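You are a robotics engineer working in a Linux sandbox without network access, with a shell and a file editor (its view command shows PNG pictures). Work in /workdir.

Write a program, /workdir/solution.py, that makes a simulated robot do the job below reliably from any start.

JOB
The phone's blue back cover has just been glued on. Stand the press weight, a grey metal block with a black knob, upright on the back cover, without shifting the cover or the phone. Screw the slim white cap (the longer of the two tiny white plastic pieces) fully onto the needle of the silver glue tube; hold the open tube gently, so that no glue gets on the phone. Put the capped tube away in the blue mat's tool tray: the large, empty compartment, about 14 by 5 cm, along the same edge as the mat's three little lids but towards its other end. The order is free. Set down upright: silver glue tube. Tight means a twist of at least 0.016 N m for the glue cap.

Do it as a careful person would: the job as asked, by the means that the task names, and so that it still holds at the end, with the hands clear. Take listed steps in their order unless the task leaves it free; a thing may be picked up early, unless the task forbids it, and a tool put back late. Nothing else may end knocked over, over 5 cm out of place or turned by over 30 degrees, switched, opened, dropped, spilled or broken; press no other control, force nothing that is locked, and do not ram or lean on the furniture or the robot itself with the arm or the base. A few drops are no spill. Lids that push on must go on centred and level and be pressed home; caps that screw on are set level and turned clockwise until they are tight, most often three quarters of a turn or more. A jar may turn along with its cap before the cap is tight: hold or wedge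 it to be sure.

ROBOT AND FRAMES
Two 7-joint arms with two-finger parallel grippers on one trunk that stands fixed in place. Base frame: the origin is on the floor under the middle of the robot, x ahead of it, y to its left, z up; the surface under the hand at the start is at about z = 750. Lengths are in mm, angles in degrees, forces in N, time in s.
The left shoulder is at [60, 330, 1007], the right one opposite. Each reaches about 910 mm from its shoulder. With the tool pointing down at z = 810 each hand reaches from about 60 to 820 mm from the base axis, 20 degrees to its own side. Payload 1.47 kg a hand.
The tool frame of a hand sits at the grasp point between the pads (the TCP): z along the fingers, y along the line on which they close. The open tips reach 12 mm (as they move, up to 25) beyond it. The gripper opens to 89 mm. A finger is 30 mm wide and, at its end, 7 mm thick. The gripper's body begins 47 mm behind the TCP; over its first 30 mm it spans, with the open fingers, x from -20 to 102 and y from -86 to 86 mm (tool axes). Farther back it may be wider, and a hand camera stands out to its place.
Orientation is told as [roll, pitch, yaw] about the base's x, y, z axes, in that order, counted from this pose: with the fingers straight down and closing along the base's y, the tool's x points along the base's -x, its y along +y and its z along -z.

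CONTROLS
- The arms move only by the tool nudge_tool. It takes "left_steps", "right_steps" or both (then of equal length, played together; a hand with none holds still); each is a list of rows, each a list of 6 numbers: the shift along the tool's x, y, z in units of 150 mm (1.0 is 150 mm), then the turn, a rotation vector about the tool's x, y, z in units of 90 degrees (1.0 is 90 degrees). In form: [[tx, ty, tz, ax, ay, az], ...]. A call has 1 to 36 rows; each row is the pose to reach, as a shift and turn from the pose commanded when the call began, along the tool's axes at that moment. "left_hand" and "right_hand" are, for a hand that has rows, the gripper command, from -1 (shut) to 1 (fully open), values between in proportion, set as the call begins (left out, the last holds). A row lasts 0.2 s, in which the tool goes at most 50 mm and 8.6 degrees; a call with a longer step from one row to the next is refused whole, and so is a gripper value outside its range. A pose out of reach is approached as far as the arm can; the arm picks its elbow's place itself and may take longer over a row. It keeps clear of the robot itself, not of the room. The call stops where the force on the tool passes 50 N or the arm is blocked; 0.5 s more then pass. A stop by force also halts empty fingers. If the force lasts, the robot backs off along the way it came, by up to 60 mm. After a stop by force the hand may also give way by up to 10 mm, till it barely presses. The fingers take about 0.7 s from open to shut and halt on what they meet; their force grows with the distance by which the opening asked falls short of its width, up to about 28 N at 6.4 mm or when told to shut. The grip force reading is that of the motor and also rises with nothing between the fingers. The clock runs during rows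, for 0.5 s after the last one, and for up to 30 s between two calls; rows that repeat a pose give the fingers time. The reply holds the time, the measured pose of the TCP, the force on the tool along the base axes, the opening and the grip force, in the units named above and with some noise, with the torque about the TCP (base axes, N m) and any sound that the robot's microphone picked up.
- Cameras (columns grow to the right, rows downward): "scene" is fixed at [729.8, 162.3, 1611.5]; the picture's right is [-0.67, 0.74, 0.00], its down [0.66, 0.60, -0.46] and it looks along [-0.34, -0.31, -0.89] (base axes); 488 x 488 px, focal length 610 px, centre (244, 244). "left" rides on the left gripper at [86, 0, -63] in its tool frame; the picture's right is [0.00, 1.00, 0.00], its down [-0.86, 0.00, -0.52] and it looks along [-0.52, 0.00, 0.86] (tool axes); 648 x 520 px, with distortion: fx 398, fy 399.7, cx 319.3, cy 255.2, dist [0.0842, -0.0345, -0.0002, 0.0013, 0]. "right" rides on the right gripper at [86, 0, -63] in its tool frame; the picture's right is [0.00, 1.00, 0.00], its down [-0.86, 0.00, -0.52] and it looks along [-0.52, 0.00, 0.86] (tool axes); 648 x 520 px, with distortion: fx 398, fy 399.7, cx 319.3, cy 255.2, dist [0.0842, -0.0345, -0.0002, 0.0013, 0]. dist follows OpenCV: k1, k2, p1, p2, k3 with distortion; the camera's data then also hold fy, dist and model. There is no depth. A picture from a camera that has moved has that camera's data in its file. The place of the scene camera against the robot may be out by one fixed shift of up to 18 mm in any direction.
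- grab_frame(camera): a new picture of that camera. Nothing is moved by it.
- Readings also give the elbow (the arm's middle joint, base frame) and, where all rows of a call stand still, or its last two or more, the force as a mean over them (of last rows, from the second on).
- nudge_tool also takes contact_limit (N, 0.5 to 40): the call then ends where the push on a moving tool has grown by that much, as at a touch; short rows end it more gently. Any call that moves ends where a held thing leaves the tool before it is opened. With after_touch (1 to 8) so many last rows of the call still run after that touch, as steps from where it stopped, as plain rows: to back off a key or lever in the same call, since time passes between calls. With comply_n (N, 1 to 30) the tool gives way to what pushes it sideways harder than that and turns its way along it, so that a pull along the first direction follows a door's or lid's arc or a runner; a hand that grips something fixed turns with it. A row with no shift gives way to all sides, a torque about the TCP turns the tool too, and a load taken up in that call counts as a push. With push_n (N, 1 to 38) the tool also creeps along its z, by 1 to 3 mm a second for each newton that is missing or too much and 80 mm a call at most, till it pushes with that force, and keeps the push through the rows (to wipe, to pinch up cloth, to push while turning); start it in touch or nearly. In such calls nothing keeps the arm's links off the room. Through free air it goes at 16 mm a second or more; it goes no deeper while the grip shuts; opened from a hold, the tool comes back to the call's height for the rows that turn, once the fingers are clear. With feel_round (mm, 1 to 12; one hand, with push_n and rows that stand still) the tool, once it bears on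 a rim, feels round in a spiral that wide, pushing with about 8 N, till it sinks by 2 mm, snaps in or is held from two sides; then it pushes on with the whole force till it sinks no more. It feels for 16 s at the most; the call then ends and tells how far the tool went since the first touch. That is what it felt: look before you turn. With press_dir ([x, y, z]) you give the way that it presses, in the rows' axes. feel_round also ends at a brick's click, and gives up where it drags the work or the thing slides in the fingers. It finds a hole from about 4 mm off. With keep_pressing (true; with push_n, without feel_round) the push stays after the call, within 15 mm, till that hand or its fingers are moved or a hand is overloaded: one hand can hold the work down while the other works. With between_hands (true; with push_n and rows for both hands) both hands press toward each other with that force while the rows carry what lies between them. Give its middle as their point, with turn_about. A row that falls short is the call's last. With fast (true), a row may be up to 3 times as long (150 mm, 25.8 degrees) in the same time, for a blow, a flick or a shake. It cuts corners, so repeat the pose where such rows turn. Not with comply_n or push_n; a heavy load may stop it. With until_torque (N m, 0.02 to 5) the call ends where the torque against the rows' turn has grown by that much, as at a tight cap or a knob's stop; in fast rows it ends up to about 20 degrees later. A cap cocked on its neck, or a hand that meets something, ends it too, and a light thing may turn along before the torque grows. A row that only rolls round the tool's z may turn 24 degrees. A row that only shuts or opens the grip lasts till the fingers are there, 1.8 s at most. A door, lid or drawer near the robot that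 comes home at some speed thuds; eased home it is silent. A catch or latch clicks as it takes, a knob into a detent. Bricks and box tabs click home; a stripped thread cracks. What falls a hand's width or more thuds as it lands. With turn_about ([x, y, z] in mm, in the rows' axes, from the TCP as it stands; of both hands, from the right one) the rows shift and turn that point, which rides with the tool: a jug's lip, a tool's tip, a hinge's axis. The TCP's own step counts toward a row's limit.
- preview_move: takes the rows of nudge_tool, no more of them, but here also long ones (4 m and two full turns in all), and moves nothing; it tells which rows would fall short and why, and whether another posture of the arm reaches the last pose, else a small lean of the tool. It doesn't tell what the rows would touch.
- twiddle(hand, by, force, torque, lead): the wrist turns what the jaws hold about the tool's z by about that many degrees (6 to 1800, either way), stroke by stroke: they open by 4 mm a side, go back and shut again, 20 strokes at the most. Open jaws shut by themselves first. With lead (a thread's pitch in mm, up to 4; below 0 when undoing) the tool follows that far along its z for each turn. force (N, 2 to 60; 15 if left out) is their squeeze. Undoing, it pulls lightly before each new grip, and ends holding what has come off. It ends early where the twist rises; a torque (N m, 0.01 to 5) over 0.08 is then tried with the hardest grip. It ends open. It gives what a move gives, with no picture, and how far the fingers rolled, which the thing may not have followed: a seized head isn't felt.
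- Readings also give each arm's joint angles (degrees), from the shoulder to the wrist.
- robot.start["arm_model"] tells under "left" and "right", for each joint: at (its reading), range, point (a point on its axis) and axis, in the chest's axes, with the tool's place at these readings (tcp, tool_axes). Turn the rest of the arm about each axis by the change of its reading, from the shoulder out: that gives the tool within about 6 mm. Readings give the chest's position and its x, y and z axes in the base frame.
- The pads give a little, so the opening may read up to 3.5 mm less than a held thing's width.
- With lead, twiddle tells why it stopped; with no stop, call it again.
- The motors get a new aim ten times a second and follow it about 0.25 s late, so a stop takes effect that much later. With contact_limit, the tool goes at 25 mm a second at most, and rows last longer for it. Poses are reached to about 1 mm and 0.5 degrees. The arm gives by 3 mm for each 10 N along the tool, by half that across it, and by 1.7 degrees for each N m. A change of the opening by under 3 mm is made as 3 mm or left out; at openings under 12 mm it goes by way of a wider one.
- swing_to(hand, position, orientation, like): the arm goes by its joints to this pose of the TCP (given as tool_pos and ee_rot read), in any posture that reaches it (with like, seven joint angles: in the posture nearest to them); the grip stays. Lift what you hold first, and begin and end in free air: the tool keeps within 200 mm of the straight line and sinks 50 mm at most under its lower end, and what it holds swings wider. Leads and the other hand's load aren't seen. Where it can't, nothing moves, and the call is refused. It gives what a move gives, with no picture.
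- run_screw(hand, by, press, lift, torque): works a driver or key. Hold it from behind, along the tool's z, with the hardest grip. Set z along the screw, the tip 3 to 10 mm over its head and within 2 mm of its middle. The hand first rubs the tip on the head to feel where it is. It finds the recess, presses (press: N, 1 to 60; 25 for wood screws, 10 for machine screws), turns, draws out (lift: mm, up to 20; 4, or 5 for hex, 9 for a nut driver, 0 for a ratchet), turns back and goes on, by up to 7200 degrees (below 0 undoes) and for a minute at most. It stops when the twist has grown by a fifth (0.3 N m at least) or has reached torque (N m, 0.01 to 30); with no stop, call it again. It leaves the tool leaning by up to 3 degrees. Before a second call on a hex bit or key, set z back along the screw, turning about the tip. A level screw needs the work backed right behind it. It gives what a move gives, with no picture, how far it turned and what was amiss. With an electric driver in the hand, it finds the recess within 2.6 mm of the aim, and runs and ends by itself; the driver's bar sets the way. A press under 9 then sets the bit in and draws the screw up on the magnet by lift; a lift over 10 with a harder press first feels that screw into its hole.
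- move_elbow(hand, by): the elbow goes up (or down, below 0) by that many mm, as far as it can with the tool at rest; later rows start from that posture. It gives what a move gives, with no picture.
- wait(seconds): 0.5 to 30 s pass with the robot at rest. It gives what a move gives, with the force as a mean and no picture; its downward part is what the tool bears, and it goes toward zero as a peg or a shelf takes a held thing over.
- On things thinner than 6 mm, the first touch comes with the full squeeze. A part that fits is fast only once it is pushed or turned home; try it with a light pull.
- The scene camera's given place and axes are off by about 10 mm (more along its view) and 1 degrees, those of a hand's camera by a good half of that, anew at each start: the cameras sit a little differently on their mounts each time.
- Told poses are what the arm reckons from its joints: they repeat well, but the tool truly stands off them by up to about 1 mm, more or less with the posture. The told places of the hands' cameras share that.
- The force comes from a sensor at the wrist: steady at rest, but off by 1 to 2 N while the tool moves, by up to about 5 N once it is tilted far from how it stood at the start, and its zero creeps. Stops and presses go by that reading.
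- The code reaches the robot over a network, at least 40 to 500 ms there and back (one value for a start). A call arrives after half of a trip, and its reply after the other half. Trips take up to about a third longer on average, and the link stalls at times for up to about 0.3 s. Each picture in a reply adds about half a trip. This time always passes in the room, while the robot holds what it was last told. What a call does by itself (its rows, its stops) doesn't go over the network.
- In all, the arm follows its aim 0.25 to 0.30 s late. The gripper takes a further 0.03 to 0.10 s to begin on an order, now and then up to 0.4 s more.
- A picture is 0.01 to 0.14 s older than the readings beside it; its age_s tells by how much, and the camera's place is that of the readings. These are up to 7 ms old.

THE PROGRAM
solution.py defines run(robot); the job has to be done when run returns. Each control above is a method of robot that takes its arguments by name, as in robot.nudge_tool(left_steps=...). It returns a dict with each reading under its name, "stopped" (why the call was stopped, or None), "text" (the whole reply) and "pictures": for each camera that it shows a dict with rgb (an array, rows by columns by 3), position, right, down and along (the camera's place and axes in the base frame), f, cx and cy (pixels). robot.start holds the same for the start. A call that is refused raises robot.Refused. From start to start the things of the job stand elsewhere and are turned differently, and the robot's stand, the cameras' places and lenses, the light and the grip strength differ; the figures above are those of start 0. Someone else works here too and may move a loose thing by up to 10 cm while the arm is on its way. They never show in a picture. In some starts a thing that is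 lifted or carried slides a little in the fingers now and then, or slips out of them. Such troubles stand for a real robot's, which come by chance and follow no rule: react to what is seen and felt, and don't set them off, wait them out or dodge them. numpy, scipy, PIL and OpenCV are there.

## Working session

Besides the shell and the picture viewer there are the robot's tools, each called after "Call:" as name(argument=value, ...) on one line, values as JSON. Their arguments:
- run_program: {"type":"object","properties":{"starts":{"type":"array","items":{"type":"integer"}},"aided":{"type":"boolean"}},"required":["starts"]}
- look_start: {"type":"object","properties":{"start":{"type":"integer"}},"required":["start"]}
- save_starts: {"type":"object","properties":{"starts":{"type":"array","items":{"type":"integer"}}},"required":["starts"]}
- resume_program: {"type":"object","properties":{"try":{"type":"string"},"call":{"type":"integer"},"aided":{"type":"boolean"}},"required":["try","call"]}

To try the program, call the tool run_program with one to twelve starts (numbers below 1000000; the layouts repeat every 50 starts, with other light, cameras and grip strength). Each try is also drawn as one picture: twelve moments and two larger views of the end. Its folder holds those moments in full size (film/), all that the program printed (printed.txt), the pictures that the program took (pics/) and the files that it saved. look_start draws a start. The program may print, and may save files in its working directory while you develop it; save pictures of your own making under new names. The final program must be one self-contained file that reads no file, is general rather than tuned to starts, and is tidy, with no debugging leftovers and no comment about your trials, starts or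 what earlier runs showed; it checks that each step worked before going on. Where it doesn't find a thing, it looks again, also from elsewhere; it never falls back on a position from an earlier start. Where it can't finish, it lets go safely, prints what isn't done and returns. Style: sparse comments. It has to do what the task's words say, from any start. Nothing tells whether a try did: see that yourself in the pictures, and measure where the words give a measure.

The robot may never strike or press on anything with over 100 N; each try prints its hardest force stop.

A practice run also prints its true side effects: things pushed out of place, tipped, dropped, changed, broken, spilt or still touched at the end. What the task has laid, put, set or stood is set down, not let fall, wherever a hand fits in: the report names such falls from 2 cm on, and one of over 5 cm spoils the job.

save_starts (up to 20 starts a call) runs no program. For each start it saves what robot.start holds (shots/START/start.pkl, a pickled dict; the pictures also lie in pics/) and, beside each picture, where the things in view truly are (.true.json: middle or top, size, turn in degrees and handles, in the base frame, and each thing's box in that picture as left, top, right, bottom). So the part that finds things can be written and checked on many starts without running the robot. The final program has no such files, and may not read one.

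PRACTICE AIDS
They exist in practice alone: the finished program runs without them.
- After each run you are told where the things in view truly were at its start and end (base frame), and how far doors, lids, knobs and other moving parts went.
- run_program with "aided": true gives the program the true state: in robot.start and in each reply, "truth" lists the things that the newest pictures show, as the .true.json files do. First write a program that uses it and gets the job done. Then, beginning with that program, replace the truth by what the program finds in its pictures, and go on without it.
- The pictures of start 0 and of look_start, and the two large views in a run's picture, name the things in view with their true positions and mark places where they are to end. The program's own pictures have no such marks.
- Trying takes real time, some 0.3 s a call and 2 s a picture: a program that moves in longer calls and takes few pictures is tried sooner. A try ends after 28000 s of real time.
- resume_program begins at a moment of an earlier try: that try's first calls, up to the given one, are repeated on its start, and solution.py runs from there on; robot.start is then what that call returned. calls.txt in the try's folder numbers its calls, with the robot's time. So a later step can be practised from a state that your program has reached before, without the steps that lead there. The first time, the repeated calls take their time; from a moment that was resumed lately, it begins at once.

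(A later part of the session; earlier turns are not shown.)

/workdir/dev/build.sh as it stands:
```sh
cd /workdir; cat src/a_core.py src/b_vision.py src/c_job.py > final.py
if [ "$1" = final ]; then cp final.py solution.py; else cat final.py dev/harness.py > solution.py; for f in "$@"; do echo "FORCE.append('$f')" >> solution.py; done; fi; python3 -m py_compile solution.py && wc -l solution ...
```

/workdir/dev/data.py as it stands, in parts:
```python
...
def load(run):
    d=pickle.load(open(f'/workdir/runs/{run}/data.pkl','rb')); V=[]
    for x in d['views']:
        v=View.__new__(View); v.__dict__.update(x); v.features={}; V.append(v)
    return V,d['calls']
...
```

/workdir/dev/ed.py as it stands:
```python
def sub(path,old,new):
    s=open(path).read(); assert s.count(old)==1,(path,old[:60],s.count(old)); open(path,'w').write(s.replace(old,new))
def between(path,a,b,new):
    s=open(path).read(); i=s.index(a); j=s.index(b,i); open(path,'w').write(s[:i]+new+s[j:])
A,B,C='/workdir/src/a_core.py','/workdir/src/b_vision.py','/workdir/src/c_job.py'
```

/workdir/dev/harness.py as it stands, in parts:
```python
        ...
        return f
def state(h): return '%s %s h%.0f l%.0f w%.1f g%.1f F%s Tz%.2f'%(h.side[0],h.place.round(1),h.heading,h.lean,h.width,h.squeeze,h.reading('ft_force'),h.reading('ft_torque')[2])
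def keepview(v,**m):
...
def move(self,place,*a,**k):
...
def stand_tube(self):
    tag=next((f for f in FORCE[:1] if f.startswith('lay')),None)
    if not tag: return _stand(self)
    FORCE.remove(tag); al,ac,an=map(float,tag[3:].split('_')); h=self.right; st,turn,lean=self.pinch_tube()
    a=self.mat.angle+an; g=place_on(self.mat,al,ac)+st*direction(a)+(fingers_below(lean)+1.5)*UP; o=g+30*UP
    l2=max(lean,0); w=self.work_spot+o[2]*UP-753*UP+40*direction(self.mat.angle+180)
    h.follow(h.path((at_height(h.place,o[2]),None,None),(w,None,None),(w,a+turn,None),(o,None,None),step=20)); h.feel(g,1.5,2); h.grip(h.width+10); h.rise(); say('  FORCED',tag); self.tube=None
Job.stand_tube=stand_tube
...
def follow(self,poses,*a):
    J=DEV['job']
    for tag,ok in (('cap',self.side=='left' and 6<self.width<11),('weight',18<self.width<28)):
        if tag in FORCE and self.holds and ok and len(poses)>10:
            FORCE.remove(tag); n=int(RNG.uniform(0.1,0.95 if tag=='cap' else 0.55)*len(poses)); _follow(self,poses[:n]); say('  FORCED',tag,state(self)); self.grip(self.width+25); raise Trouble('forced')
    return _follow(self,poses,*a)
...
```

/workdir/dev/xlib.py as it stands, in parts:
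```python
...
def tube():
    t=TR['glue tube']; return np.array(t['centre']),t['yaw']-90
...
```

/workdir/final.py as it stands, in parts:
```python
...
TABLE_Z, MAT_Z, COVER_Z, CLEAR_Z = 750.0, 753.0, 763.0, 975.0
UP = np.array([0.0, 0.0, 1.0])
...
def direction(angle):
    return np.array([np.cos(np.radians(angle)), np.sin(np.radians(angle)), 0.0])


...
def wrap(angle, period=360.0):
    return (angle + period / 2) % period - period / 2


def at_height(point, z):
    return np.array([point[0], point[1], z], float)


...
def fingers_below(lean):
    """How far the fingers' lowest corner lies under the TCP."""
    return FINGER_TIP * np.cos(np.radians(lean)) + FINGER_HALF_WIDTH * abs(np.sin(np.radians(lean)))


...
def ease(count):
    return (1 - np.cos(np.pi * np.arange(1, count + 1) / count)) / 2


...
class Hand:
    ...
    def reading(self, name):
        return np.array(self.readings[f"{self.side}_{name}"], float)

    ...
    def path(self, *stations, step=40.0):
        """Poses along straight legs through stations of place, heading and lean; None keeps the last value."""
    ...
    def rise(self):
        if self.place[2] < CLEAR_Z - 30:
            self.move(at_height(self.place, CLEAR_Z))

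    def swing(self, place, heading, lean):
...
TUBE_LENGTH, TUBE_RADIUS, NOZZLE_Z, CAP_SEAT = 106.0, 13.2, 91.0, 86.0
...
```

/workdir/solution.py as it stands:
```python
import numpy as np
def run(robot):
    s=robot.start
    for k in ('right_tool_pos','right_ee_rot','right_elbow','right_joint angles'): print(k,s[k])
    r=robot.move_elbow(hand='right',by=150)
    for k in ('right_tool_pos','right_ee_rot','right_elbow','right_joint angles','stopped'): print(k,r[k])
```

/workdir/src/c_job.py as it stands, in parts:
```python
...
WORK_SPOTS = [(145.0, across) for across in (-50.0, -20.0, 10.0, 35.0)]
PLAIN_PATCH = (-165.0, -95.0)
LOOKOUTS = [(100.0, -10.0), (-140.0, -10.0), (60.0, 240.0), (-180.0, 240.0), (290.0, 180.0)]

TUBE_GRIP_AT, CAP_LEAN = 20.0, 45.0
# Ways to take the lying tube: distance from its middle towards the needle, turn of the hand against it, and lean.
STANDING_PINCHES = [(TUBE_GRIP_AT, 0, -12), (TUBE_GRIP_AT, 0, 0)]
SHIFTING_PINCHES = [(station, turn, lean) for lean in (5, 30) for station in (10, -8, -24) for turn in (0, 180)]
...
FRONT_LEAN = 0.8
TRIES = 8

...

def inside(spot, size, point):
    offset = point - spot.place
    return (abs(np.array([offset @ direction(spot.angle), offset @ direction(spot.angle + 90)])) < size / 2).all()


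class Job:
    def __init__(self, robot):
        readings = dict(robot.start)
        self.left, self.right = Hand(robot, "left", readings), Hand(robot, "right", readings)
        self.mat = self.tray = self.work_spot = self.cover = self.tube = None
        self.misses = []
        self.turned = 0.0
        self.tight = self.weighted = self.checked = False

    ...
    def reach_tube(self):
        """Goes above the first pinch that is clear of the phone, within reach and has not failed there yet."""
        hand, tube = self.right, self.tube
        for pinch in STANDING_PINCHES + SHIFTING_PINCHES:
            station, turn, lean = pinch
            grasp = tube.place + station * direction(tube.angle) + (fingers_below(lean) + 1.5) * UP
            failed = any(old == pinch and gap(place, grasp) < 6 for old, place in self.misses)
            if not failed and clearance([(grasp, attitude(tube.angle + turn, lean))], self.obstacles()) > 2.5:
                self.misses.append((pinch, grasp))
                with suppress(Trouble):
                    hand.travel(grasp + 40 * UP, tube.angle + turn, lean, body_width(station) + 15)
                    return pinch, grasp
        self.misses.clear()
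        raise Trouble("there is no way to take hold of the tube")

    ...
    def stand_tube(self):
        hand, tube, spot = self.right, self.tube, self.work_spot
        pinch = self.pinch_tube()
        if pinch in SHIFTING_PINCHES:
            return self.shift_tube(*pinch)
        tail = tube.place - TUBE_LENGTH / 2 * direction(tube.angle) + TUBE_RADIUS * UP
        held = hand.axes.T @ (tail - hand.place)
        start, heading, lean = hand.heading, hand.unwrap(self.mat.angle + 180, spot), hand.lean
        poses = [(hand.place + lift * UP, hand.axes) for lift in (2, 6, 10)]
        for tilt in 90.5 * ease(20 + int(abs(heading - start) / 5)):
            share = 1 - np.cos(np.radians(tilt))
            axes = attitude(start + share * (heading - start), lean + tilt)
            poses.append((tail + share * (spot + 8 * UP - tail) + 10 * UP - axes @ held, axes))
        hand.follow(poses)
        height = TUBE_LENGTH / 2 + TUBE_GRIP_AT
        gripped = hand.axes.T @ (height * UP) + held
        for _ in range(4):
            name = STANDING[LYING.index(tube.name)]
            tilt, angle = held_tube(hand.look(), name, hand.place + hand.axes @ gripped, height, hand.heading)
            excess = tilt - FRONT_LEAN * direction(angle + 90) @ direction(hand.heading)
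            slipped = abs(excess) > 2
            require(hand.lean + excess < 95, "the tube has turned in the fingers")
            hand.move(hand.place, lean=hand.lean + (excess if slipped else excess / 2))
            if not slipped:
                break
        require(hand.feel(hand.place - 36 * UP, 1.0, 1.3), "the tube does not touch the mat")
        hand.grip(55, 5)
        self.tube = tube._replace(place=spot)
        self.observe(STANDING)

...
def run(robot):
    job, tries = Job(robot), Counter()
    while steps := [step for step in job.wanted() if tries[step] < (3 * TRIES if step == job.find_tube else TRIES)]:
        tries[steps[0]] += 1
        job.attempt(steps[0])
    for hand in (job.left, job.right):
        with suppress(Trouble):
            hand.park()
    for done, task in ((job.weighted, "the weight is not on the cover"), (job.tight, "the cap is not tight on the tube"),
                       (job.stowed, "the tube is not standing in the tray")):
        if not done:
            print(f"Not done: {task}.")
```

```bash
cd /workdir; python3 - <<'E'
import sys; sys.path.insert(0,'/workdir/dev')
from ed import *
sub(A,"            self.move(at_height(self.place, CLEAR_Z))\n","            self.follow([(self.place + share * (CLEAR_Z - self.place[2]) * UP, self.axes) for share in ease(9)])\n")
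sub(C,"STANDING_PINCHES = [(TUBE_GRIP_AT, 0, -12), (TUBE_GRIP_AT, 0, 0)]","STANDING_PINCH = (20, 0, -12)")
sub(C,"TUBE_GRIP_AT, CAP_LEAN = 20.0, 45.0\n","CAP_LEAN = 45.0\n")
sub(C,"height = TUBE_LENGTH / 2 + TUBE_GRIP_AT","height = TUBE_LENGTH / 2 + pinch[0]")
sub(C,'''        for pinch in STANDING_PINCHES + SHIFTING_PINCHES:
''','''        handy = abs(wrap(tube.angle - self.mat.angle - 180)) < 45 and offsets(self.mat, tube.place)[1] < PLAIN_UP_TO
        for pinch in [STANDING_PINCH] * int(handy) + SHIFTING_PINCHES:
''')
sub(C,"if pinch in SHIFTING_PINCHES:","if pinch != STANDING_PINCH:")
sub(C,"ease(20 + int(abs(heading - start) / 5))","ease(22 + int(abs(heading - start) / 5))")
sub(C,"hand.lean + excess < 95","hand.lean + excess < 87")
sub(C,"PLAIN_PATCH = (-165.0, -95.0)\n","PLAIN_PATCH, PLAIN_UP_TO = (-165.0, -95.0), 50.0\n")
between(C,"def inside(spot","class Job",'''def offsets(spot, point):
    return np.array([direction(spot.angle), direction(spot.angle + 90)]) @ (point - spot.place)


def inside(spot, size, point):
    return (abs(offsets(spot, point)) < size / 2).all()


''')
sub(C,"TRIES = 8","TRIES = 12")
sub(C,"(3 * TRIES if","(2 * TRIES if")
H='/workdir/dev/harness.py'
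sub(H,"l2=max(lean,0); w=","l2=max(lean,12)*(ac>100); g=g+(fingers_below(l2 or lean)-fingers_below(lean))*UP; w=")
sub(H,"(o,None,None),step=20)","(o,None,l2 or None),step=20)")
sub(H,"return '%s %s h%.0f l%.0f w%.1f g%.1f F%s Tz%.2f'%(h.side[0],h.place.round(1),h.heading,h.lean,h.width,h.squeeze,h.reading('ft_force'),h.reading('ft_torque')[2])","return '%s %s h%.0f l%.0f w%.1f g%.1f F%s j6 %.0f'%(h.side[0],h.place.round(1),h.heading,h.lean,h.width,h.squeeze,h.reading('ft_force'),h.reading('joint angles')[5])")
E
bash dev/build.sh tip lay62_-30_90 tip lay106_112_0 tip lay100_85_270 tip lay106_150_90
```

```text
965 solution.py
```

Call:
run_program(starts=[74,76], aided=true)

```text
start 74: the program ran to its end; ended at 972 s after 527 calls; force stops 0; side effects: none; picture: runs/051_start74/film.png
truly, at the start (base frame, mm): press weight middle [714.0, -68.0, 776.0], turned 90.0 degrees; phone back cover middle [484.0, 25.0, 762.0], turned -90.0 degrees; glue tube middle [501.0, -112.0, 766.0], turned 171.0 degrees; mat tool tray top [623.0, -137.0, 753.0], turned -90.0 degrees; glue cap middle [482.0, 139.0, 757.0], turned -175.0 degrees; precision screwdriver middle [520.0, -297.0, 757.0], turned 81.0 degrees; screwdriver swivel cap middle [455.0, -286.0, 759.0], turned to 0.0 degrees (shut 0.0, open 360.0); paste jar lid middle [423.0, 300.0, 769.0], turned -90.0 degrees; opened phone middle [484.0, 25.0, 757.0], turned -83.0 degrees; stained wipe middle [458.0, 271.0, 754.0], its own corners [[463.0, 239.0, 750.0], [457.0, 232.0, 751.0], [450.0, 240.0, 752.0], [450.0, 249.0, 753.0]], 31% lying open; holder thumb screw middle [546.0, 282.0, 772.0], turned to 0.0 degrees (shut 0.0, open 360.0); solder paste jar middle [423.0, 300.0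, 760.0], turned -90.0 degrees; metal opening pick middle [585.0, 105.0, 755.0], turned -90.0 degrees; dispensing tip middle [593.0, 151.0, 756.0], turned -144.0 degrees; sensor ribbon middle [462.0, -18.0, 762.0]; holder backstop middle [546.0, 282.0, 760.0], slid to 0.0 (shut 0.0, open 20.0)
truly, at the end (base frame, mm): press weight middle [482.0, 26.0, 788.0], turned 98.0 degrees; phone back cover middle [483.0, 26.0, 762.0], turned -90.0 degrees; glue tube middle [620.0, -134.0, 806.0], turned 87.0 degrees; mat tool tray top [622.0, -137.0, 753.0], turned -90.0 degrees; paste jar lid middle [423.0, 300.0, 769.0], turned -90.0 degrees; solder paste jar middle [423.0, 300.0, 760.0], turned -90.0 degrees; screwdriver swivel cap middle [455.0, -286.0, 759.0], turned to 0.0 degrees (shut 0.0, open 360.0); stained wipe middle [458.0, 271.0, 754.0], its own corners [[463.0, 239.0, 750.0], [457.0, 232.0, 751.0], [450.0, 240.0, 752.0], [450.0, 249.0, 753.0]], 31% lying open; precision screwdriver middle [520.0, -297.0, 757.0], turned 81.0 degrees; holder backstop middle [546.0, 282.0, 760.0], slid to 0.0 (shut 0.0, open 20.0); battery charger middle [533.0, -497.0, 758.0], turned -90.0 degrees; charger switch middle [506.0, -549.0, 769.0], slid to 0.0 (shut 0.0, open 10.0); sprung holder jaw middle [592.0, 272.0, 762.0], slid to -0.0 (shut 0.0, open 24.0); circuit board holder middle [589.0, 275.0, 760.0], turned -102.0 degrees; glue stripper motor middle [651.0, 366.0, 774.0], turned 22.0 degrees; holder side jaw middle [643.0, 275.0, 762.0], slid to 0.0 (shut 0.0, open 16.0)
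truly, parts that move: screwdriver swivel cap turns from 0 (shut) to 360 (open) degrees: 0 at the start, 0 to 0 on the way, 0 at the end; holder thumb screw turns from 0 (shut) to 360 (open) degrees: 0 at the start, 0 to 0 on the way, 0 at the end; holder backstop slides from 0 (shut) to 20 (open) mm: 0 at the start, 0 to 0 on the way, 0 at the end; stripper switch slides from 0 (shut) to 8 (open) mm: 0 at the start, 0 to 0 on the way, 0 at the end; sprung holder jaw slides from 0 (shut) to 24 (open) mm: -0 at the start, -0 to -0 on the way, -0 at the end; right mat lid turns from 0 (shut) to 150 (open) degrees: -0 at the start, -0 to -0 on the way, -0 at the end; middle mat lid turns from 0 (shut) to 150 (open) degrees: -0 at the start, -0 to -0 on the way, -0 at the end; left mat lid turns from 0 (shut) to 150 (open) degrees: -0 at the start, -0 to -0 on the way, -0 at the end
stow: tipped
stow: tipped
stow: tipped
stow: tipped

start 76: the program ran to its end; ended at 1008 s after 572 calls; force stops 0; side effects: none; picture: runs/051_start76/film.png
truly, at the start (base frame, mm): press weight middle [712.0, -238.0, 776.0], turned 89.0 degrees; phone back cover middle [484.0, -25.0, 762.0], turned -90.0 degrees; glue tube middle [501.0, -162.0, 766.0], turned 171.0 degrees; mat tool tray top [622.0, -187.0, 753.0], turned -90.0 degrees; screwdriver swivel cap middle [455.0, -336.0, 759.0], turned to 0.0 degrees (shut 0.0, open 360.0); precision screwdriver middle [520.0, -347.0, 757.0], turned 81.0 degrees; sensor ribbon middle [462.0, -68.0, 762.0]; silicone repair mat middle [510.0, -81.0, 754.0], turned -90.0 degrees; opened phone middle [484.0, -25.0, 757.0], turned -83.0 degrees; paste jar lid middle [423.0, 250.0, 769.0], turned -90.0 degrees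; glue cap middle [483.0, 89.0, 757.0], turned -175.0 degrees; solder paste jar middle [423.0, 250.0, 760.0], turned -90.0 degrees; stained wipe middle [458.0, 221.0, 754.0], its own corners [[463.0, 189.0, 750.0], [457.0, 182.0, 751.0], [450.0, 189.0, 752.0], [450.0, 198.0, 753.0]], 31% lying open; plastic pry card middle [634.0, -47.0, 753.0], turned -90.0 degrees; yellow spudger middle [640.0, -47.0, 757.0], turned -90.0 degrees; steel parts dish middle [735.0, -335.0, 758.0], turned -90.0 degrees
truly, at the end (base frame, mm): press weight middle [480.0, -26.0, 788.0], turned 108.0 degrees; phone back cover middle [483.0, -25.0, 762.0], turned -90.0 degrees; glue tube middle [619.0, -187.0, 806.0], turned 89.0 degrees; mat tool tray top [623.0, -187.0, 753.0], turned -90.0 degrees; screwdriver swivel cap middle [455.0, -336.0, 759.0], turned to 0.0 degrees (shut 0.0, open 360.0); paste jar lid middle [423.0, 250.0, 769.0], turned -90.0 degrees; precision screwdriver middle [520.0, -347.0, 757.0], turned 81.0 degrees; purple wire middle [356.0, 371.0, 713.0]; stained wipe middle [458.0, 221.0, 754.0], its own corners [[463.0, 189.0, 750.0], [457.0, 182.0, 751.0], [450.0, 189.0, 752.0], [450.0, 198.0, 753.0]], 31% lying open; battery charger middle [533.0, -547.0, 758.0], turned -90.0 degrees; glue cap middle [619.0, -187.0, 850.0], turned 180.0 degrees; charger switch middle [506.0, -599.0, 769.0], slid to 0.0 (shut 0.0, open 10.0); sprung holder jaw middle [592.0, 222.0, 762.0], slid to -0.0 (shut 0.0, open 24.0); glue stripper motor middle [651.0, 316.0, 774.0], turned 22.0 degrees; circuit board holder middle [589.0, 225.0, 760.0], turned -102.0 degrees; holder side jaw middle [643.0, 225.0, 762.0], slid to 0.0 (shut 0.0, open 16.0)
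truly, parts that move: screwdriver swivel cap turns from 0 (shut) to 360 (open) degrees: 0 at the start, 0 to 0 on the way, 0 at the end; holder thumb screw turns from 0 (shut) to 360 (open) degrees: 0 at the start, 0 to 0 on the way, 0 at the end; holder backstop slides from 0 (shut) to 20 (open) mm: 0 at the start, 0 to 0 on the way, 0 at the end; charger switch slides from 0 (shut) to 10 (open) mm: 0 at the start, 0 to 0 on the way, 0 at the end; right mat lid turns from 0 (shut) to 150 (open) degrees: -0 at the start, -0 to -0 on the way, -0 at the end; middle mat lid turns from 0 (shut) to 150 (open) degrees: -0 at the start, -0 to -0 on the way, -0 at the end; sprung holder jaw slides from 0 (shut) to 24 (open) mm: -0 at the start, -0 to -0 on the way, -0 at the end; holder side jaw slides from 0 (shut) to 16 (open) mm: 0 at the start, 0 to 0 on the way, 0 at the end
stand_tube: the lying open tube is not where it was looked for
stow: tipped
stand_tube: the standing open tube is not where it was looked for
stow: tipped
stow: tipped
stow: tipped
```

```bash
cd /workdir; python3 dev/sm.py 051
```

```text
74: find_ {[501, -112, 766] y171 t90} stand <50 (20, 0, -12)> t(-0.2|t1) cap_t tight R360 place stow <281 tipped> find_ {[489, -226, 761] y176 t79} stand <304 (10, 0, 5)> <330 lay62_-30_90> find_ {[480, -91, 761] y-89 t79} stand <346 (10, 0, 5)> find_ {[488, -131, 761] y0 t79} stand <386 (20, 0, -12)> t(-10.2|t12) t(-0.2|t1) stow <441 tipped> find_ {[485, -238, 768] y-2 t90} stand <465 (10, 0, 5)> <488 lay106_112_0> find_ {[621, -137, 766] y1 t90} stand <507 (10, 0, 5)> find_ {[488, -134, 766] y179 t90} stand <553 (20, 0, -12)> t(-0.2|t1) stow <606 tipped> find_ {[488, -226, 761] y179 t79} stand <631 (10, 0, 5)> <666 lay100_85_270> find_ {[592, -129, 764] y90 t76}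 stand <686 (10, 0, 5)> find_ {[488, -136, 761] y0 t79} stand <729 (20, 0, -12)> t(-10.2|t11) t(1.|t1) stow <781 tipped> find_ {[486, -239, 768] y-2 t90} stand <805 (10, 0, 5)> <833 lay106_150_90> find_ {[666, -134, 770] y91 t106} stand <849 (10, 0, 5)> find_ {[488, -137, 766] y180 t90} stand <890 (20, 0, -12)> t(1.4|t0) t(-0.6|t2) stow z872.9 
    972 END [482, 26, 788] y98 t1 [483, 26, 762] y-90 t1 [620, -134, 806] y87 t0 [620, -134, 850] y177 t0
76: find_ {[501, -162, 766] y171 t90} stand <45 (20, 0, -12)> <45 the lying open tube is not where it was looked for> find_ {[430, -185, 766] y-162 t90} stand <65 (20, 0, -12)> t(0.2|t1) cap_t tight R360 R538 place stow <291 tipped> find_ {[471, -268, 762] y153 t78} stand <314 (10, 0, 5)> <342 lay62_-30_90> find_ {[477, -143, 761] y-87 t79} stand <357 (10, 0, 5)> find_ {[487, -183, 761] y0 t79} stand <395 (20, 0, -12)> t(-9.|t11) t(1.|t2) <427 the standing open tube is not where it was looked for> find_ {[487, -170, 761] y0 t79} stand <448 (20, 0, -12)> t(-11.4|t11) t(0.6|t2) stow <499 tipped> find_ {[486, -293, 768] y-2 t90} stand <523 (10, 0, 5)> <544 lay106_112_0> find_ {[620, -191, 767] y1 t92} stand <562 (10, 0, 5)> find_ {[488, -187, 766] y178 t90} stand <605 (20, 0, -12)> t(-0.2|t0) stow <656 tipped> find_ {[485, -278, 762] y177 t78} stand <678 (10, 0, 5)> <712 lay100_85_270> find_ {[590, -181, 764] y88 t76} stand <732 (10, 0, 5)> find_ {[487, -190, 761] y-1 t79} stand <773 (20, 0, -12)> t(-11.|t11) t(1.8|t1) stow <825 tipped> find_ {[485, -293, 768] y-1 t90} stand <848 (10, 0, 5)> <875 lay106_150_90> find_ {[660, -187, 771] y91 t90} stand <890 (10, 0, 5)> find_ {[487, -184, 766] y180 t90} stand <930 (20, 0, -12)> t(-0.6|t1) stow z872.4 
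    1008 END [480, -26, 788] y108 t1 [483, -25, 762] y-90 t1 [619, -187, 806] y89 t0 [619, -187, 850] y180 t0
```

```bash
cd /workdir; for r in 051_start74 051_start76; do python3 - $r <<'E'
import pickle,sys,re
d=pickle.load(open(f'/workdir/runs/{sys.argv[1]}/data.pkl','rb'))
tm={}
for l in open(f'/workdir/runs/{sys.argv[1]}/log.txt'):
    p=l.split()
    if len(p)>2 and p[1]=='fit': tm[p[2]]=p[0]
last=None;out=[]
for v in d['views']:
    t=v['meta']['truth']; w,c=t.get('press weight'),t.get('phone back cover')
    k=(w['centre'][:2],w['yaw'],c['centre'][:2],c['yaw'])
    if k!=last: last=k; out.append('%s:%s'%(tm.get('v%d'%v['index'],'?'),re.sub(r'\.0|[ \[\]()]','',str(k))))
print(*out)
E
done
```

```text
33:714,-68,90,484,25,-90 262:483,27,98,484,25,-90 492:483,27,98,483,25,-90 540:482,27,98,483,25,-90 790:482,27,98,483,26,-90 836:482,27,98,484,26,-90 877:482,27,98,483,26,-90 959:482,26,98,483,26,-90
29:712,-238,89,484,-25,-90 273:480,-26,107,484,-25,-90 382:480,-26,108,484,-25,-90 960:480,-26,108,483,-25,-90
```

```bash
cd /workdir && cat src/a_core.py
```

```text
"""Caps the glue tube, stands it in the mat's tool tray and stands the press weight on the phone's back cover."""
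from collections import Counter, namedtuple
from contextlib import suppress

import cv2
import numpy as np
from scipy.ndimage import map_coordinates
from scipy.optimize import least_squares
from scipy.spatial.transform import Rotation

TABLE_Z, MAT_Z, COVER_Z, CLEAR_Z = 750.0, 753.0, 763.0, 975.0
UP = np.array([0.0, 0.0, 1.0])
OPEN = 88.8
FINGER_TIP, FINGER_HALF_WIDTH = 24.0, 15.0
HAND_BOXES = np.array([[[-15, -30, -47], [15, 30, 24]], [[-22, -86, -85], [45, 86, -47]],
                       [[45, -45, -100], [105, 45, -47]], [[-50, -50, -330], [50, 50, -85]]])
CAMERA_PLACE = np.array([86.0, 0.0, -63.3])
CAMERA_AXES = np.array([[0, 1, 0], [-0.856, 0, -0.517], [-0.517, 0, 0.856]]).T

Spot = namedtuple("Spot", "name place angle score")


class Trouble(Exception):
    """A step did not work out."""


def require(condition, complaint):
    if not condition:
        raise Trouble(complaint)


def direction(angle):
    return np.array([np.cos(np.radians(angle)), np.sin(np.radians(angle)), 0.0])


def bearing(vector):
    return np.degrees(np.arctan2(vector[1], vector[0]))


def wrap(angle, period=360.0):
    return (angle + period / 2) % period - period / 2


def at_height(point, z):
    return np.array([point[0], point[1], z], float)


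def gap(a, b):
    return float(np.hypot(a[0] - b[0], a[1] - b[1]))


def tool_axes(roll, pitch, yaw):
    return Rotation.from_euler("xyz", [roll, pitch, yaw], degrees=True).as_matrix() @ np.diag([-1.0, 1.0, -1.0])


def attitude(heading, lean):
    """Tool axes with the camera towards `heading` and the fingers leaning that way by `lean`."""
    return tool_axes(0, lean, heading - 180)


def fingers_below(lean):
    """How far the fingers' lowest corner lies under the TCP."""
    return FINGER_TIP * np.cos(np.radians(lean)) + FINGER_HALF_WIDTH * abs(np.sin(np.radians(lean)))


def clearance(poses, points):
    """The least distance between the points and the hand in these poses."""
    local = np.array([(points - place) @ axes for place, axes in poses])[..., None, :]
    return np.linalg.norm(local - local.clip(HAND_BOXES[:, 0], HAND_BOXES[:, 1]), axis=-1).min()


def ease(count):
    return (1 - np.cos(np.pi * np.arange(1, count + 1) / count)) / 2


class View:
    """A picture with the pose and lens of its camera."""

    def __init__(self, picture, origin=None, axes=None):
        self.rgb = np.asarray(picture["rgb"])
        self.origin = np.array(picture["position"], float) if origin is None else origin
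        self.axes = np.array([picture[k] for k in ("right", "down", "along")]).T if axes is None else axes
        self.focal = np.array([picture["f"], picture.get("fy", picture["f"])])
        self.centre = np.array([picture["cx"], picture["cy"]])
        self.dist = picture.get("dist", [0.0] * 5)
        self.features = {}

    def project(self, points):
        local = (points - self.origin) @ self.axes
        x, y = np.moveaxis(local[..., :2] / np.maximum(local[..., 2:], 1.0), -1, 0)
        k1, k2, p1, p2, k3 = self.dist
        r2 = np.minimum(x * x + y * y, 1.5)
        scale = 1 + r2 * (k1 + r2 * (k2 + r2 * k3))
        bent = [x * scale + 2 * p1 * x * y + p2 * (r2 + 2 * x * x), y * scale + p1 * (r2 + 2 * y * y) + 2 * p2 * x * y]
        return np.stack(bent, -1) * self.focal + self.centre


# Outline of a fully open finger in the tool frame: tip, back, pad's end, pad's far edge.
FINGER_EDGES = np.array([[[15.2, 47.0, 9.8], [15.2, 50.1, 9.8]], [[15.2, 51.5, 7.8], [15.2, 51.5, -6.2]],
                         [[-11, 44.3, 10.5], [10, 44.3, 10.5]], [[-14.7, 44.3, 6.5], [-14.7, 44.3, -19.5]]])


def fit_mount(picture):
    """The hand camera's true place and axes in the tool frame, from how the open fingers appear."""
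    def mount(error):
        return CAMERA_PLACE + error[:3], CAMERA_AXES @ Rotation.from_rotvec(error[3:], degrees=True).as_matrix()

    nominal = View(picture, CAMERA_PLACE, CAMERA_AXES)
    edges = np.concatenate([FINGER_EDGES, FINGER_EDGES * [1, -1, 1]])
    points = np.linspace(edges[:, 0], edges[:, 1], 10, axis=1).reshape(-1, 3)
    ends = nominal.project(edges)
    normals = (ends[:, 1] - ends[:, 0])[:, ::-1] * [1, -1]
    inside = nominal.project(np.array([[0, 47, -8.0]] * 4 + [[0, -47, -8.0]] * 4))
    normals *= (np.sign(((ends[:, 0] - inside) * normals).sum(1)) / np.linalg.norm(normals, axis=1))[:, None]
    normals = np.repeat(normals, 10, axis=0)
    light = cv2.GaussianBlur(nominal.rgb.max(2).astype(np.float32), (0, 0), 0.7)

    def sample(pixels, order):
        return map_coordinates(light, [pixels[..., 1], pixels[..., 0]], order=order, mode="nearest", prefilter=False)

    shifts = np.stack(np.meshgrid(*[np.arange(-21, 22, 1.5)] * 3), -1).reshape(-1, 3)
    pixels = nominal.project(points - shifts[:, None])
    contrast = np.log((sample(pixels + 3.5 * normals, 0) + 15) / (sample(pixels - 3.5 * normals, 0) + 15))
    error = np.r_[shifts[contrast.clip(-0.3, 0.5).mean(1).argmax()], 0, 0, 0]
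    for reach in (6, 3):
        steps = np.arange(-reach, reach, 0.1)
        pixels = View(picture, *mount(error)).project(points)
        slope = np.gradient(sample(pixels[:, None] + normals[:, None] * steps[:, None], 3), axis=1)
        seen, clear = pixels + normals * steps[slope.argmax(1)][:, None], slope.max(1) > 0.5

        def misfit(trial):
            off = ((View(picture, *mount(trial)).project(points) - seen) * normals).sum(1)
            return np.r_[off * clear / 0.5, trial[3:] / 0.3]

        fit = least_squares(misfit, error, loss="cauchy")
        error = fit.x
    return mount(error) if (clear & (abs(fit.fun[:-3]) < 2)).mean() > 0.55 else None


class Hand:
    """One arm, moved by place, heading and lean from its measured pose."""

    def __init__(self, robot, side, readings):
        self.robot, self.side, self.readings = robot, side, readings
        self.sign = 1 if side == "left" else -1
        self.shoulder = np.array([60.0, 330.0 * self.sign, 1007.0])
        self.home = np.array([400.0, 380.0 * self.sign, 1000.0])
        self.mount = None

    def reading(self, name):
        return np.array(self.readings[f"{self.side}_{name}"], float)

    place = property(lambda self: self.reading("tool_pos"))
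    axes = property(lambda self: tool_axes(*self.reading("ee_rot")))
    width = property(lambda self: float(self.reading("width")))
    squeeze = property(lambda self: float(self.reading("finger_force")))
    holds = property(lambda self: self.width > 3 and self.squeeze > 2.5)

    @property
    def heading(self):
        return self.unwrap(bearing(self.axes[:, 1]) + 90, self.place)

    @property
    def lean(self):
        return np.degrees(np.arctan2(self.axes[:, 2] @ direction(self.heading), -self.axes[2, 2]))

    def outward(self, place):
        return bearing(place - self.shoulder)

    def unwrap(self, heading, place):
        """The same heading, counted from the middle of the wrist's range."""
        return self.outward(place) + wrap(heading - self.outward(place))

    def call(self, control, **arguments):
        try:
            reply = getattr(self.robot, control)(**arguments)
        except self.robot.Refused as refusal:
            raise Trouble(f"{control} was refused: {refusal}") from refusal
        self.readings.update(reply)
        return reply

    def send(self, rows, grip=None, **options):
        """Plays rows; returns why they were stopped, or None."""
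        options[f"{self.side}_steps"] = np.array(rows, float).tolist()
        if grip is not None:
            options[f"{self.side}_hand"] = float(np.clip(2 * grip / OPEN - 1, -1, 1))
        reply = self.call("nudge_tool", **options)
        if "out of reach" in reply["text"]:
            # Makes the pose that was reached the commanded one again.
            self.call("swing_to", hand=self.side, position=(self.place + 5 * UP).tolist(),
                      orientation=self.reading("ee_rot").tolist(), like=self.reading("joint angles").tolist())
            raise Trouble(f"a pose is out of the {self.side} arm's reach")
        require("left the tool" not in (reply["stopped"] or ""), f"the {self.side} hand lost what it held")
        return reply["stopped"]

    def rows(self, poses):
        place, axes = self.place, self.axes
        return [np.r_[axes.T @ (p - place) / 150, Rotation.from_matrix(axes.T @ a).as_rotvec(degrees=True) / 90]
                for p, a in poses]

    def reaches(self, poses):
        rows = np.array(self.rows(poses[::-1][::len(poses) // 30 + 1][::-1])).tolist()
        return "fall short" not in self.call("preview_move", **{f"{self.side}_steps": rows})["text"]

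    def follow(self, poses, grip=None):
        for first in range(0, len(poses), 23):
            stopped = self.send(self.rows(poses[first:first + 23]), grip)
            require(not stopped, f"the {self.side} hand was stopped: {stopped}")

    def path(self, *stations, step=40.0):
        """Poses along straight legs through stations of place, heading and lean; None keeps the last value."""
        start, poses = np.r_[self.place, self.heading, self.lean], []
        for place, heading, lean in stations:
            end = np.r_[place, start[3] if heading is None else self.unwrap(heading, place), start[4] if lean is None else lean]
            change = end - start
            count = int(1.6 * max(np.linalg.norm(change[:3]) / step, np.linalg.norm(change[3:]) / 7.5)) + 1
            poses += [(pose[:3], attitude(*pose[3:])) for pose in start + change * ease(count)[:, None]]
            start = end
        return poses

    def move(self, place, heading=None, lean=None, grip=None, step=40.0):
        self.follow(self.path((place, heading, lean), step=step), grip)

    def settle(self, place, heading=None, lean=None):
        for _ in range(4):
            self.move(place, heading, lean, step=10)
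            if gap(self.place, place) < 0.4:
                return

    def rise(self):
        if self.place[2] < CLEAR_Z - 30:
            self.follow([(self.place + share * (CLEAR_Z - self.place[2]) * UP, self.axes) for share in ease(9)])

    def swing(self, place, heading, lean):
        """Goes by the joints, into a posture with room for the wrist."""
        outward = self.outward(place)
        self.call("swing_to", hand=self.side, position=place.tolist(), orientation=[0.0, float(lean), float(wrap(heading - 180))],
                  like=[float(a) for a in (-self.sign * outward, 20, 0, 100, 0, 70, self.sign * wrap(heading - outward))])

    def travel(self, place, heading, lean, grip=OPEN):
        """Takes the empty hand up, across and down; by way of its home if there is no direct way."""
        above = at_height(place, max(place[2], CLEAR_Z))
        self.rise()
        try:
            self.swing(above, heading, lean)
        except Trouble:
            self.swing(self.home, -90 * self.sign, 0)
            self.swing(above, heading, lean)
        self.move(place, heading, lean, grip)

    def feel(self, place, limit, step=4.0):
        """Goes straight to a place; returns True if it is stopped by a touch, twice at the same spot."""
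        for again in range(5):
            start = self.place
            count = min(int(np.linalg.norm(place - start) / step) + 1, 36)
            poses = [(p, self.axes) for p in np.linspace(start, place, count + 1)[1:]]
            if not self.send(self.rows(poses), contact_limit=limit):
                return False
            if again and np.linalg.norm(self.place - start) < 1.5:
                break
        return True

    def roll(self, angle, step=23.0, pause=0, **options):
        """Turns about the tool's z: clockwise, seen from above, for a positive angle."""
        turns = np.r_[np.zeros(pause), np.linspace(0, angle, int(abs(angle) / step) + 2)[1:]]
        return self.send([[0, 0, 0, 0, 0, turn / 90] for turn in turns], **options)

    def grip(self, width, rows=2):
        self.send(np.zeros((rows, 6)), width)

    def release_cap(self):
        """Opens only a little at first, so that the fingers catch the standing tube if it rocks."""
        self.grip(13, 8)
        self.grip(26)

    def let_go(self):
        """Sets down what it still holds, and withdraws."""
        if self.holds:
            with suppress(Trouble):
                self.move(self.place + 8 * UP, step=8)
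                self.feel(self.place - 140 * UP, 1.5)
        if self.place[2] < CLEAR_Z - 30:
            self.grip(self.width + 18)
            self.rise()

    def picture(self):
        return self.call("grab_frame", camera=self.side)["pictures"][self.side]

    def look(self):
        return View(self.picture(), self.place + self.axes @ self.mount[0], self.axes @ self.mount[1])

    def look_at(self, point, distance, heading=None, lean=None):
        heading = self.outward(point) if heading is None else heading
        lean = np.clip((gap(self.shoulder, point) - 260) / 14, 15, 45) if lean is None else lean
        self.travel(point - attitude(heading, lean) @ (CAMERA_PLACE + distance * CAMERA_AXES[:, 2]), heading, lean)
        return self.look()

    def park(self):
        if np.linalg.norm(self.place - self.home) > 10:
            self.travel(self.home, -90 * self.sign, 0)

    def calibrate(self, backdrop):
        """Finds how the camera sits on the hand, with the fingers seen against a bright backdrop."""
        for shift in ([0, 0, -30], [-40, 30, 0], [30, -40, -50], [70, 0, 0]):
            with suppress(Trouble):
                self.travel(at_height(backdrop, CLEAR_Z) + shift, 0, 50)
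                self.mount = fit_mount(self.picture())
            if self.mount:
                return
        raise Trouble(f"the {self.side} camera does not show the fingers clearly")
```

```bash
cd /workdir && cat src/b_vision.py
```

```text
MAT_SIZE, COVER_SIZE, TRAY_SIZE = np.array([460.0, 300.0]), np.array([155.0, 72.0]), np.array([136.0, 45.0])
TUBE_LENGTH, TUBE_RADIUS, NOZZLE_Z, CAP_SEAT = 106.0, 13.2, 91.0, 86.0
CAP_LENGTH, CAP_RADIUS, THREAD = 26.0, 4.3, 540.0
KNOB_Z = 46.0


def rod(*rings):
    """A convex solid along x, from rings of station, half width and, if it differs, half thickness."""
    turn = np.radians(np.arange(0, 360, 15))
    return np.concatenate([np.c_[np.full(turn.size, r[0]), r[1] * np.cos(turn), r[-1] * np.sin(turn)] for r in rings])


def block(length, width, bottom, top):
    return np.array([[x * length / 2, y * width / 2, z] for x in (-1, 1) for y in (-1, 1) for z in (bottom, top)])


def lying(solids, radius=TUBE_RADIUS):
    return [solid + radius * UP for solid in solids]


def standing(solids, foot=-TUBE_LENGTH / 2):
    return [solid[:, [1, 2, 0]] - foot * UP for solid in solids]


# The tube's back is flat: its rolled tail lies 8 mm off the needle's axis.
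BODY = [np.r_[rod((-42, 20, 2)) - 8 * UP, rod((25, 13.4))], rod((-21, 5.3), (21, 5.3))[:, [1, 0, 2]] - [47.5, 0, 8]]
SHOULDER = [rod((25, 13.4), (30, 4.5))]
NOZZLE = [rod((31, 3.6), (38, 3.4), (45, 1.3))]
CAP = [rod((-13, 3.2), (-12, 3.9), (8, 4.1)), rod((5, 4.0), (10, 4.9), (13, 4.9))]
FITTED_CAP = [solid * [-1, 1, 1] + [46, 0, 0] for solid in CAP]
KNOB = standing([rod((40, 12.2), (48, 12.2), (52, 9))], 0)

# A cue is a colour feature, the solids that stand out in it, and the width of the rim they are compared with.
Model = namedtuple("Model", "cues cell period least")
MODELS = {
    "mat": Model([("blue", [block(*MAT_SIZE, 0, 0)], 30)], 8.0, 180, 0.5),
    "cover": Model([("not blue", [block(158, 76, -3, 0)], 12)], 4.0, 180, 0.6),
    "weight": Model([("grey", [block(80, 48, 0, 24)] + KNOB, 8), ("dark", KNOB, 7)], 2.5, 180, 0.58),
    "cap": Model([("pale", lying(CAP + [rod((13, 0.2), (21, 0.2))], CAP_RADIUS), 4)], 1.2, 360, 0.8),
    "mouth": Model([("pale", [rod((-10, 4), (-7, 4.1), (-3, 4.9), (0, 4.9))], 3)], 0.8, 360, 0.5),
    "nozzle": Model([("purple", [NOZZLE[0] - [38, 0, 0]], 3.5)], 0.8, 360, 0.5),
    "lying open tube": Model([("pale", lying(BODY + SHOULDER), 7), ("purple", lying(NOZZLE), 5)], 2.0, 360, 0.55),
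    "lying capped tube": Model([("pale", lying(BODY + SHOULDER), 7), ("pale", lying(FITTED_CAP), 4)], 2.0, 360, 0.6),
    "standing open tube": Model([("metal", standing(BODY), 6), ("pale", standing(SHOULDER), 4),
                                 ("purple", standing(NOZZLE), 4)], 1.5, 360, 0.56),
    "standing capped tube": Model([("metal", standing(BODY), 6), ("pale", standing(SHOULDER + FITTED_CAP), 4),
                                   ("light", standing(FITTED_CAP), 4)], 1.5, 360, 0.55),
}
LYING = ["lying open tube", "lying capped tube"]
STANDING = ["standing open tube", "standing capped tube"]


def feature(view, name):
    red, green, blue = np.moveaxis(view.rgb.astype(np.float32), -1, 0)
    low, high = view.rgb.min(2).astype(np.float32), view.rgb.max(2).astype(np.float32)
    tint = np.maximum(np.minimum(green, blue) - red, 0)
    return {"pale": lambda: low / (high + 60),
            "grey": lambda: np.maximum((low + 10) / (high + 10), 0.45),
            "metal": lambda: np.minimum(3 * low / (high + 60), 0.6) * np.clip(5 * (blue + 5) / (red + 5) - 3, 0, 1),
            "light": lambda: low / 255,
            "dark": lambda: -np.log(high + 20) / 2,
            "purple": lambda: np.clip(2 * (np.minimum(red, blue) - green) / (high + 20), 0, 0.5),
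            "blue": lambda: np.minimum(tint / (high + 20), 0.5),
            "not blue": lambda: -tint / 200}[name]()


def flatten(view, name, centre, frame, half, cell):
    """A feature of the picture, laid onto the plane through `centre` that the frame's x and y span."""
    if name not in view.features:
        view.features[name] = feature(view, name)
    blur = 0.4 * cell * view.focal[0] / np.linalg.norm(centre - view.origin)
    steps = np.arange(-half, half + 1) * cell
    pixels = view.project(centre + steps[None, :, None] * frame[:, 0] + steps[:, None, None] * frame[:, 1])
    return cv2.remap(cv2.GaussianBlur(view.features[name], (0, 0), blur), pixels.astype(np.float32), None,
                     cv2.INTER_LINEAR, borderMode=cv2.BORDER_REPLICATE)


def compare(view, cue, place, frame, angles, span, cell):
    """How well one cue fits, for each angle and each shift of up to `span` cells."""
    name, solids, rim = cue
    level = np.mean([np.concatenate(solids)[:, 2].min(), np.concatenate(solids)[:, 2].max()])
    eye = frame.T @ (view.origin - place)
    drop = max(eye[2] - level, 1.0)
    outlines = []
    for angle in angles:
        turned = [solid @ Rotation.from_euler("z", angle, degrees=True).as_matrix().T - eye for solid in solids]
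        outlines.append([(eye + rays * drop / np.maximum(-rays[:, 2:], drop / 2))[:, :2] / cell for rays in turned])
    half = int(max(abs(points).max() for outline in outlines for points in outline) + rim / cell) + 2
    seen = flatten(view, name, place + level * frame[:, 2], frame, half + span, cell)
    scores = []
    for outline in outlines:
        drawn = np.zeros((2 * half + 1,) * 2, np.uint8)
        for points in outline:
            cv2.fillConvexPoly(drawn, cv2.convexHull(np.round((points + half) * 16).astype(np.int32)), 255, cv2.LINE_AA, 4)
        mask = (cv2.distanceTransform((drawn < 128).astype(np.uint8), cv2.DIST_L2, 3) <= rim / cell).astype(np.float32)
        shape = (drawn - np.float32(drawn[mask > 0].mean())) * mask
        product, total, power = (cv2.matchTemplate(a, b, cv2.TM_CCORR) for a, b in ((seen, shape), (seen, mask), (seen**2, mask)))
        spread = np.maximum(power - total**2 / mask.sum(), 0) + mask.sum() * 0.04**2
        scores.append(product / np.sqrt(spread * (shape**2).sum()))
    return np.array(scores)


def best_fits(view, name, place, frame, angles, reach, cell, count=1):
    span = int(np.ceil(reach / cell))
    scores = np.mean([compare(view, cue, place, frame, angles, span, cell) for cue in MODELS[name].cues], 0)
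    for _ in range(count):
        turn, row, column = np.unravel_index(scores.argmax(), scores.shape)
        yield Spot(name, place + frame[:, :2] @ [column - span, row - span] * cell, angles[turn], float(scores.max()))
        scores[:, max(row - 8, 0):row + 9, max(column - 8, 0):column + 9] = -1


def fit(view, name, near, reach, angle=None, frame=np.eye(3)):
    """The best pose of a model within reach of a place, on the plane through it, coarse to fine."""
    model = MODELS[name]
    angles = np.arange(0.0, model.period, 10) if angle is None else angle + np.arange(-10.0, 11, 10)
    spots = best_fits(view, name, near, frame, angles, reach, model.cell, 4 if reach > 20 * model.cell else 1)
    for cell, turns in ((model.cell / 2, np.arange(-9, 10, 3)), (model.cell / 5, np.arange(-3, 4))):
        spots = [best(next(best_fits(view, name, s.place, frame, s.angle + turns, 6 * cell, cell)) for s in spots)]
    return spots[0]


def best(spots):
    return max(spots, key=lambda spot: spot.score)


def trusted(spot, share=1.0):
    require(spot.score >= share * MODELS[spot.name].least, f"the {spot.name} is not where it was looked for")
    return spot


def sight(view, name, near, reach, angle):
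    """A point on the ray to an upright part, found on the vertical plane that faces the camera."""
    towards = direction(bearing(view.origin - near))
    return trusted(fit(view, name, near, reach, angle, np.array([np.cross(UP, towards), UP, towards]).T)).place


def crossing(views, points):
    """Where, seen from above, the rays from two cameras to these points cross."""
    normals = np.array([direction(bearing(point - view.origin) + 90) for view, point in zip(views, points)])
    return at_height(np.linalg.solve(normals[:, :2], (normals * points).sum(1)), points[0][2])


def held_tube(view, name, pinch, height, heading):
    """How far the top of a tube, pinched at this height, leans along `heading`, and which way its tail runs."""
    def trial(tilt, angle, slide, cell):
        frame = Rotation.from_rotvec(tilt * direction(heading + 90), degrees=True).as_matrix()
        return next(best_fits(view, name, pinch - frame @ UP * (height + slide), frame, [angle], 5, cell))

    rough = [(tilt, heading + side) for tilt in np.arange(-24.0, 25, 2) for side in (-90, 90)]
    tilt, angle = max(rough, key=lambda pose: trial(*pose, 0, 0.8).score)
    fine = [(tilt + more, angle, slide) for more in np.arange(-2.4, 2.5, 0.4) for slide in (-4, 0, 4, 8, 12)]
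    tilt, angle, _ = max(fine, key=lambda pose: trial(*pose, 0.35).score)
    return tilt - 0.6, angle


def tray_side(view, mat):
    """The mat's angle, such that the edge with the compartments lies to the left of its direction."""
    frame = Rotation.from_euler("z", mat.angle, degrees=True).as_matrix()
    edges = np.hypot(*np.gradient(flatten(view, "dark", mat.place, frame, 140, 1.0)))
    return wrap(mat.angle + 180 * (edges[:60].mean() > edges[-60:].mean()))
```

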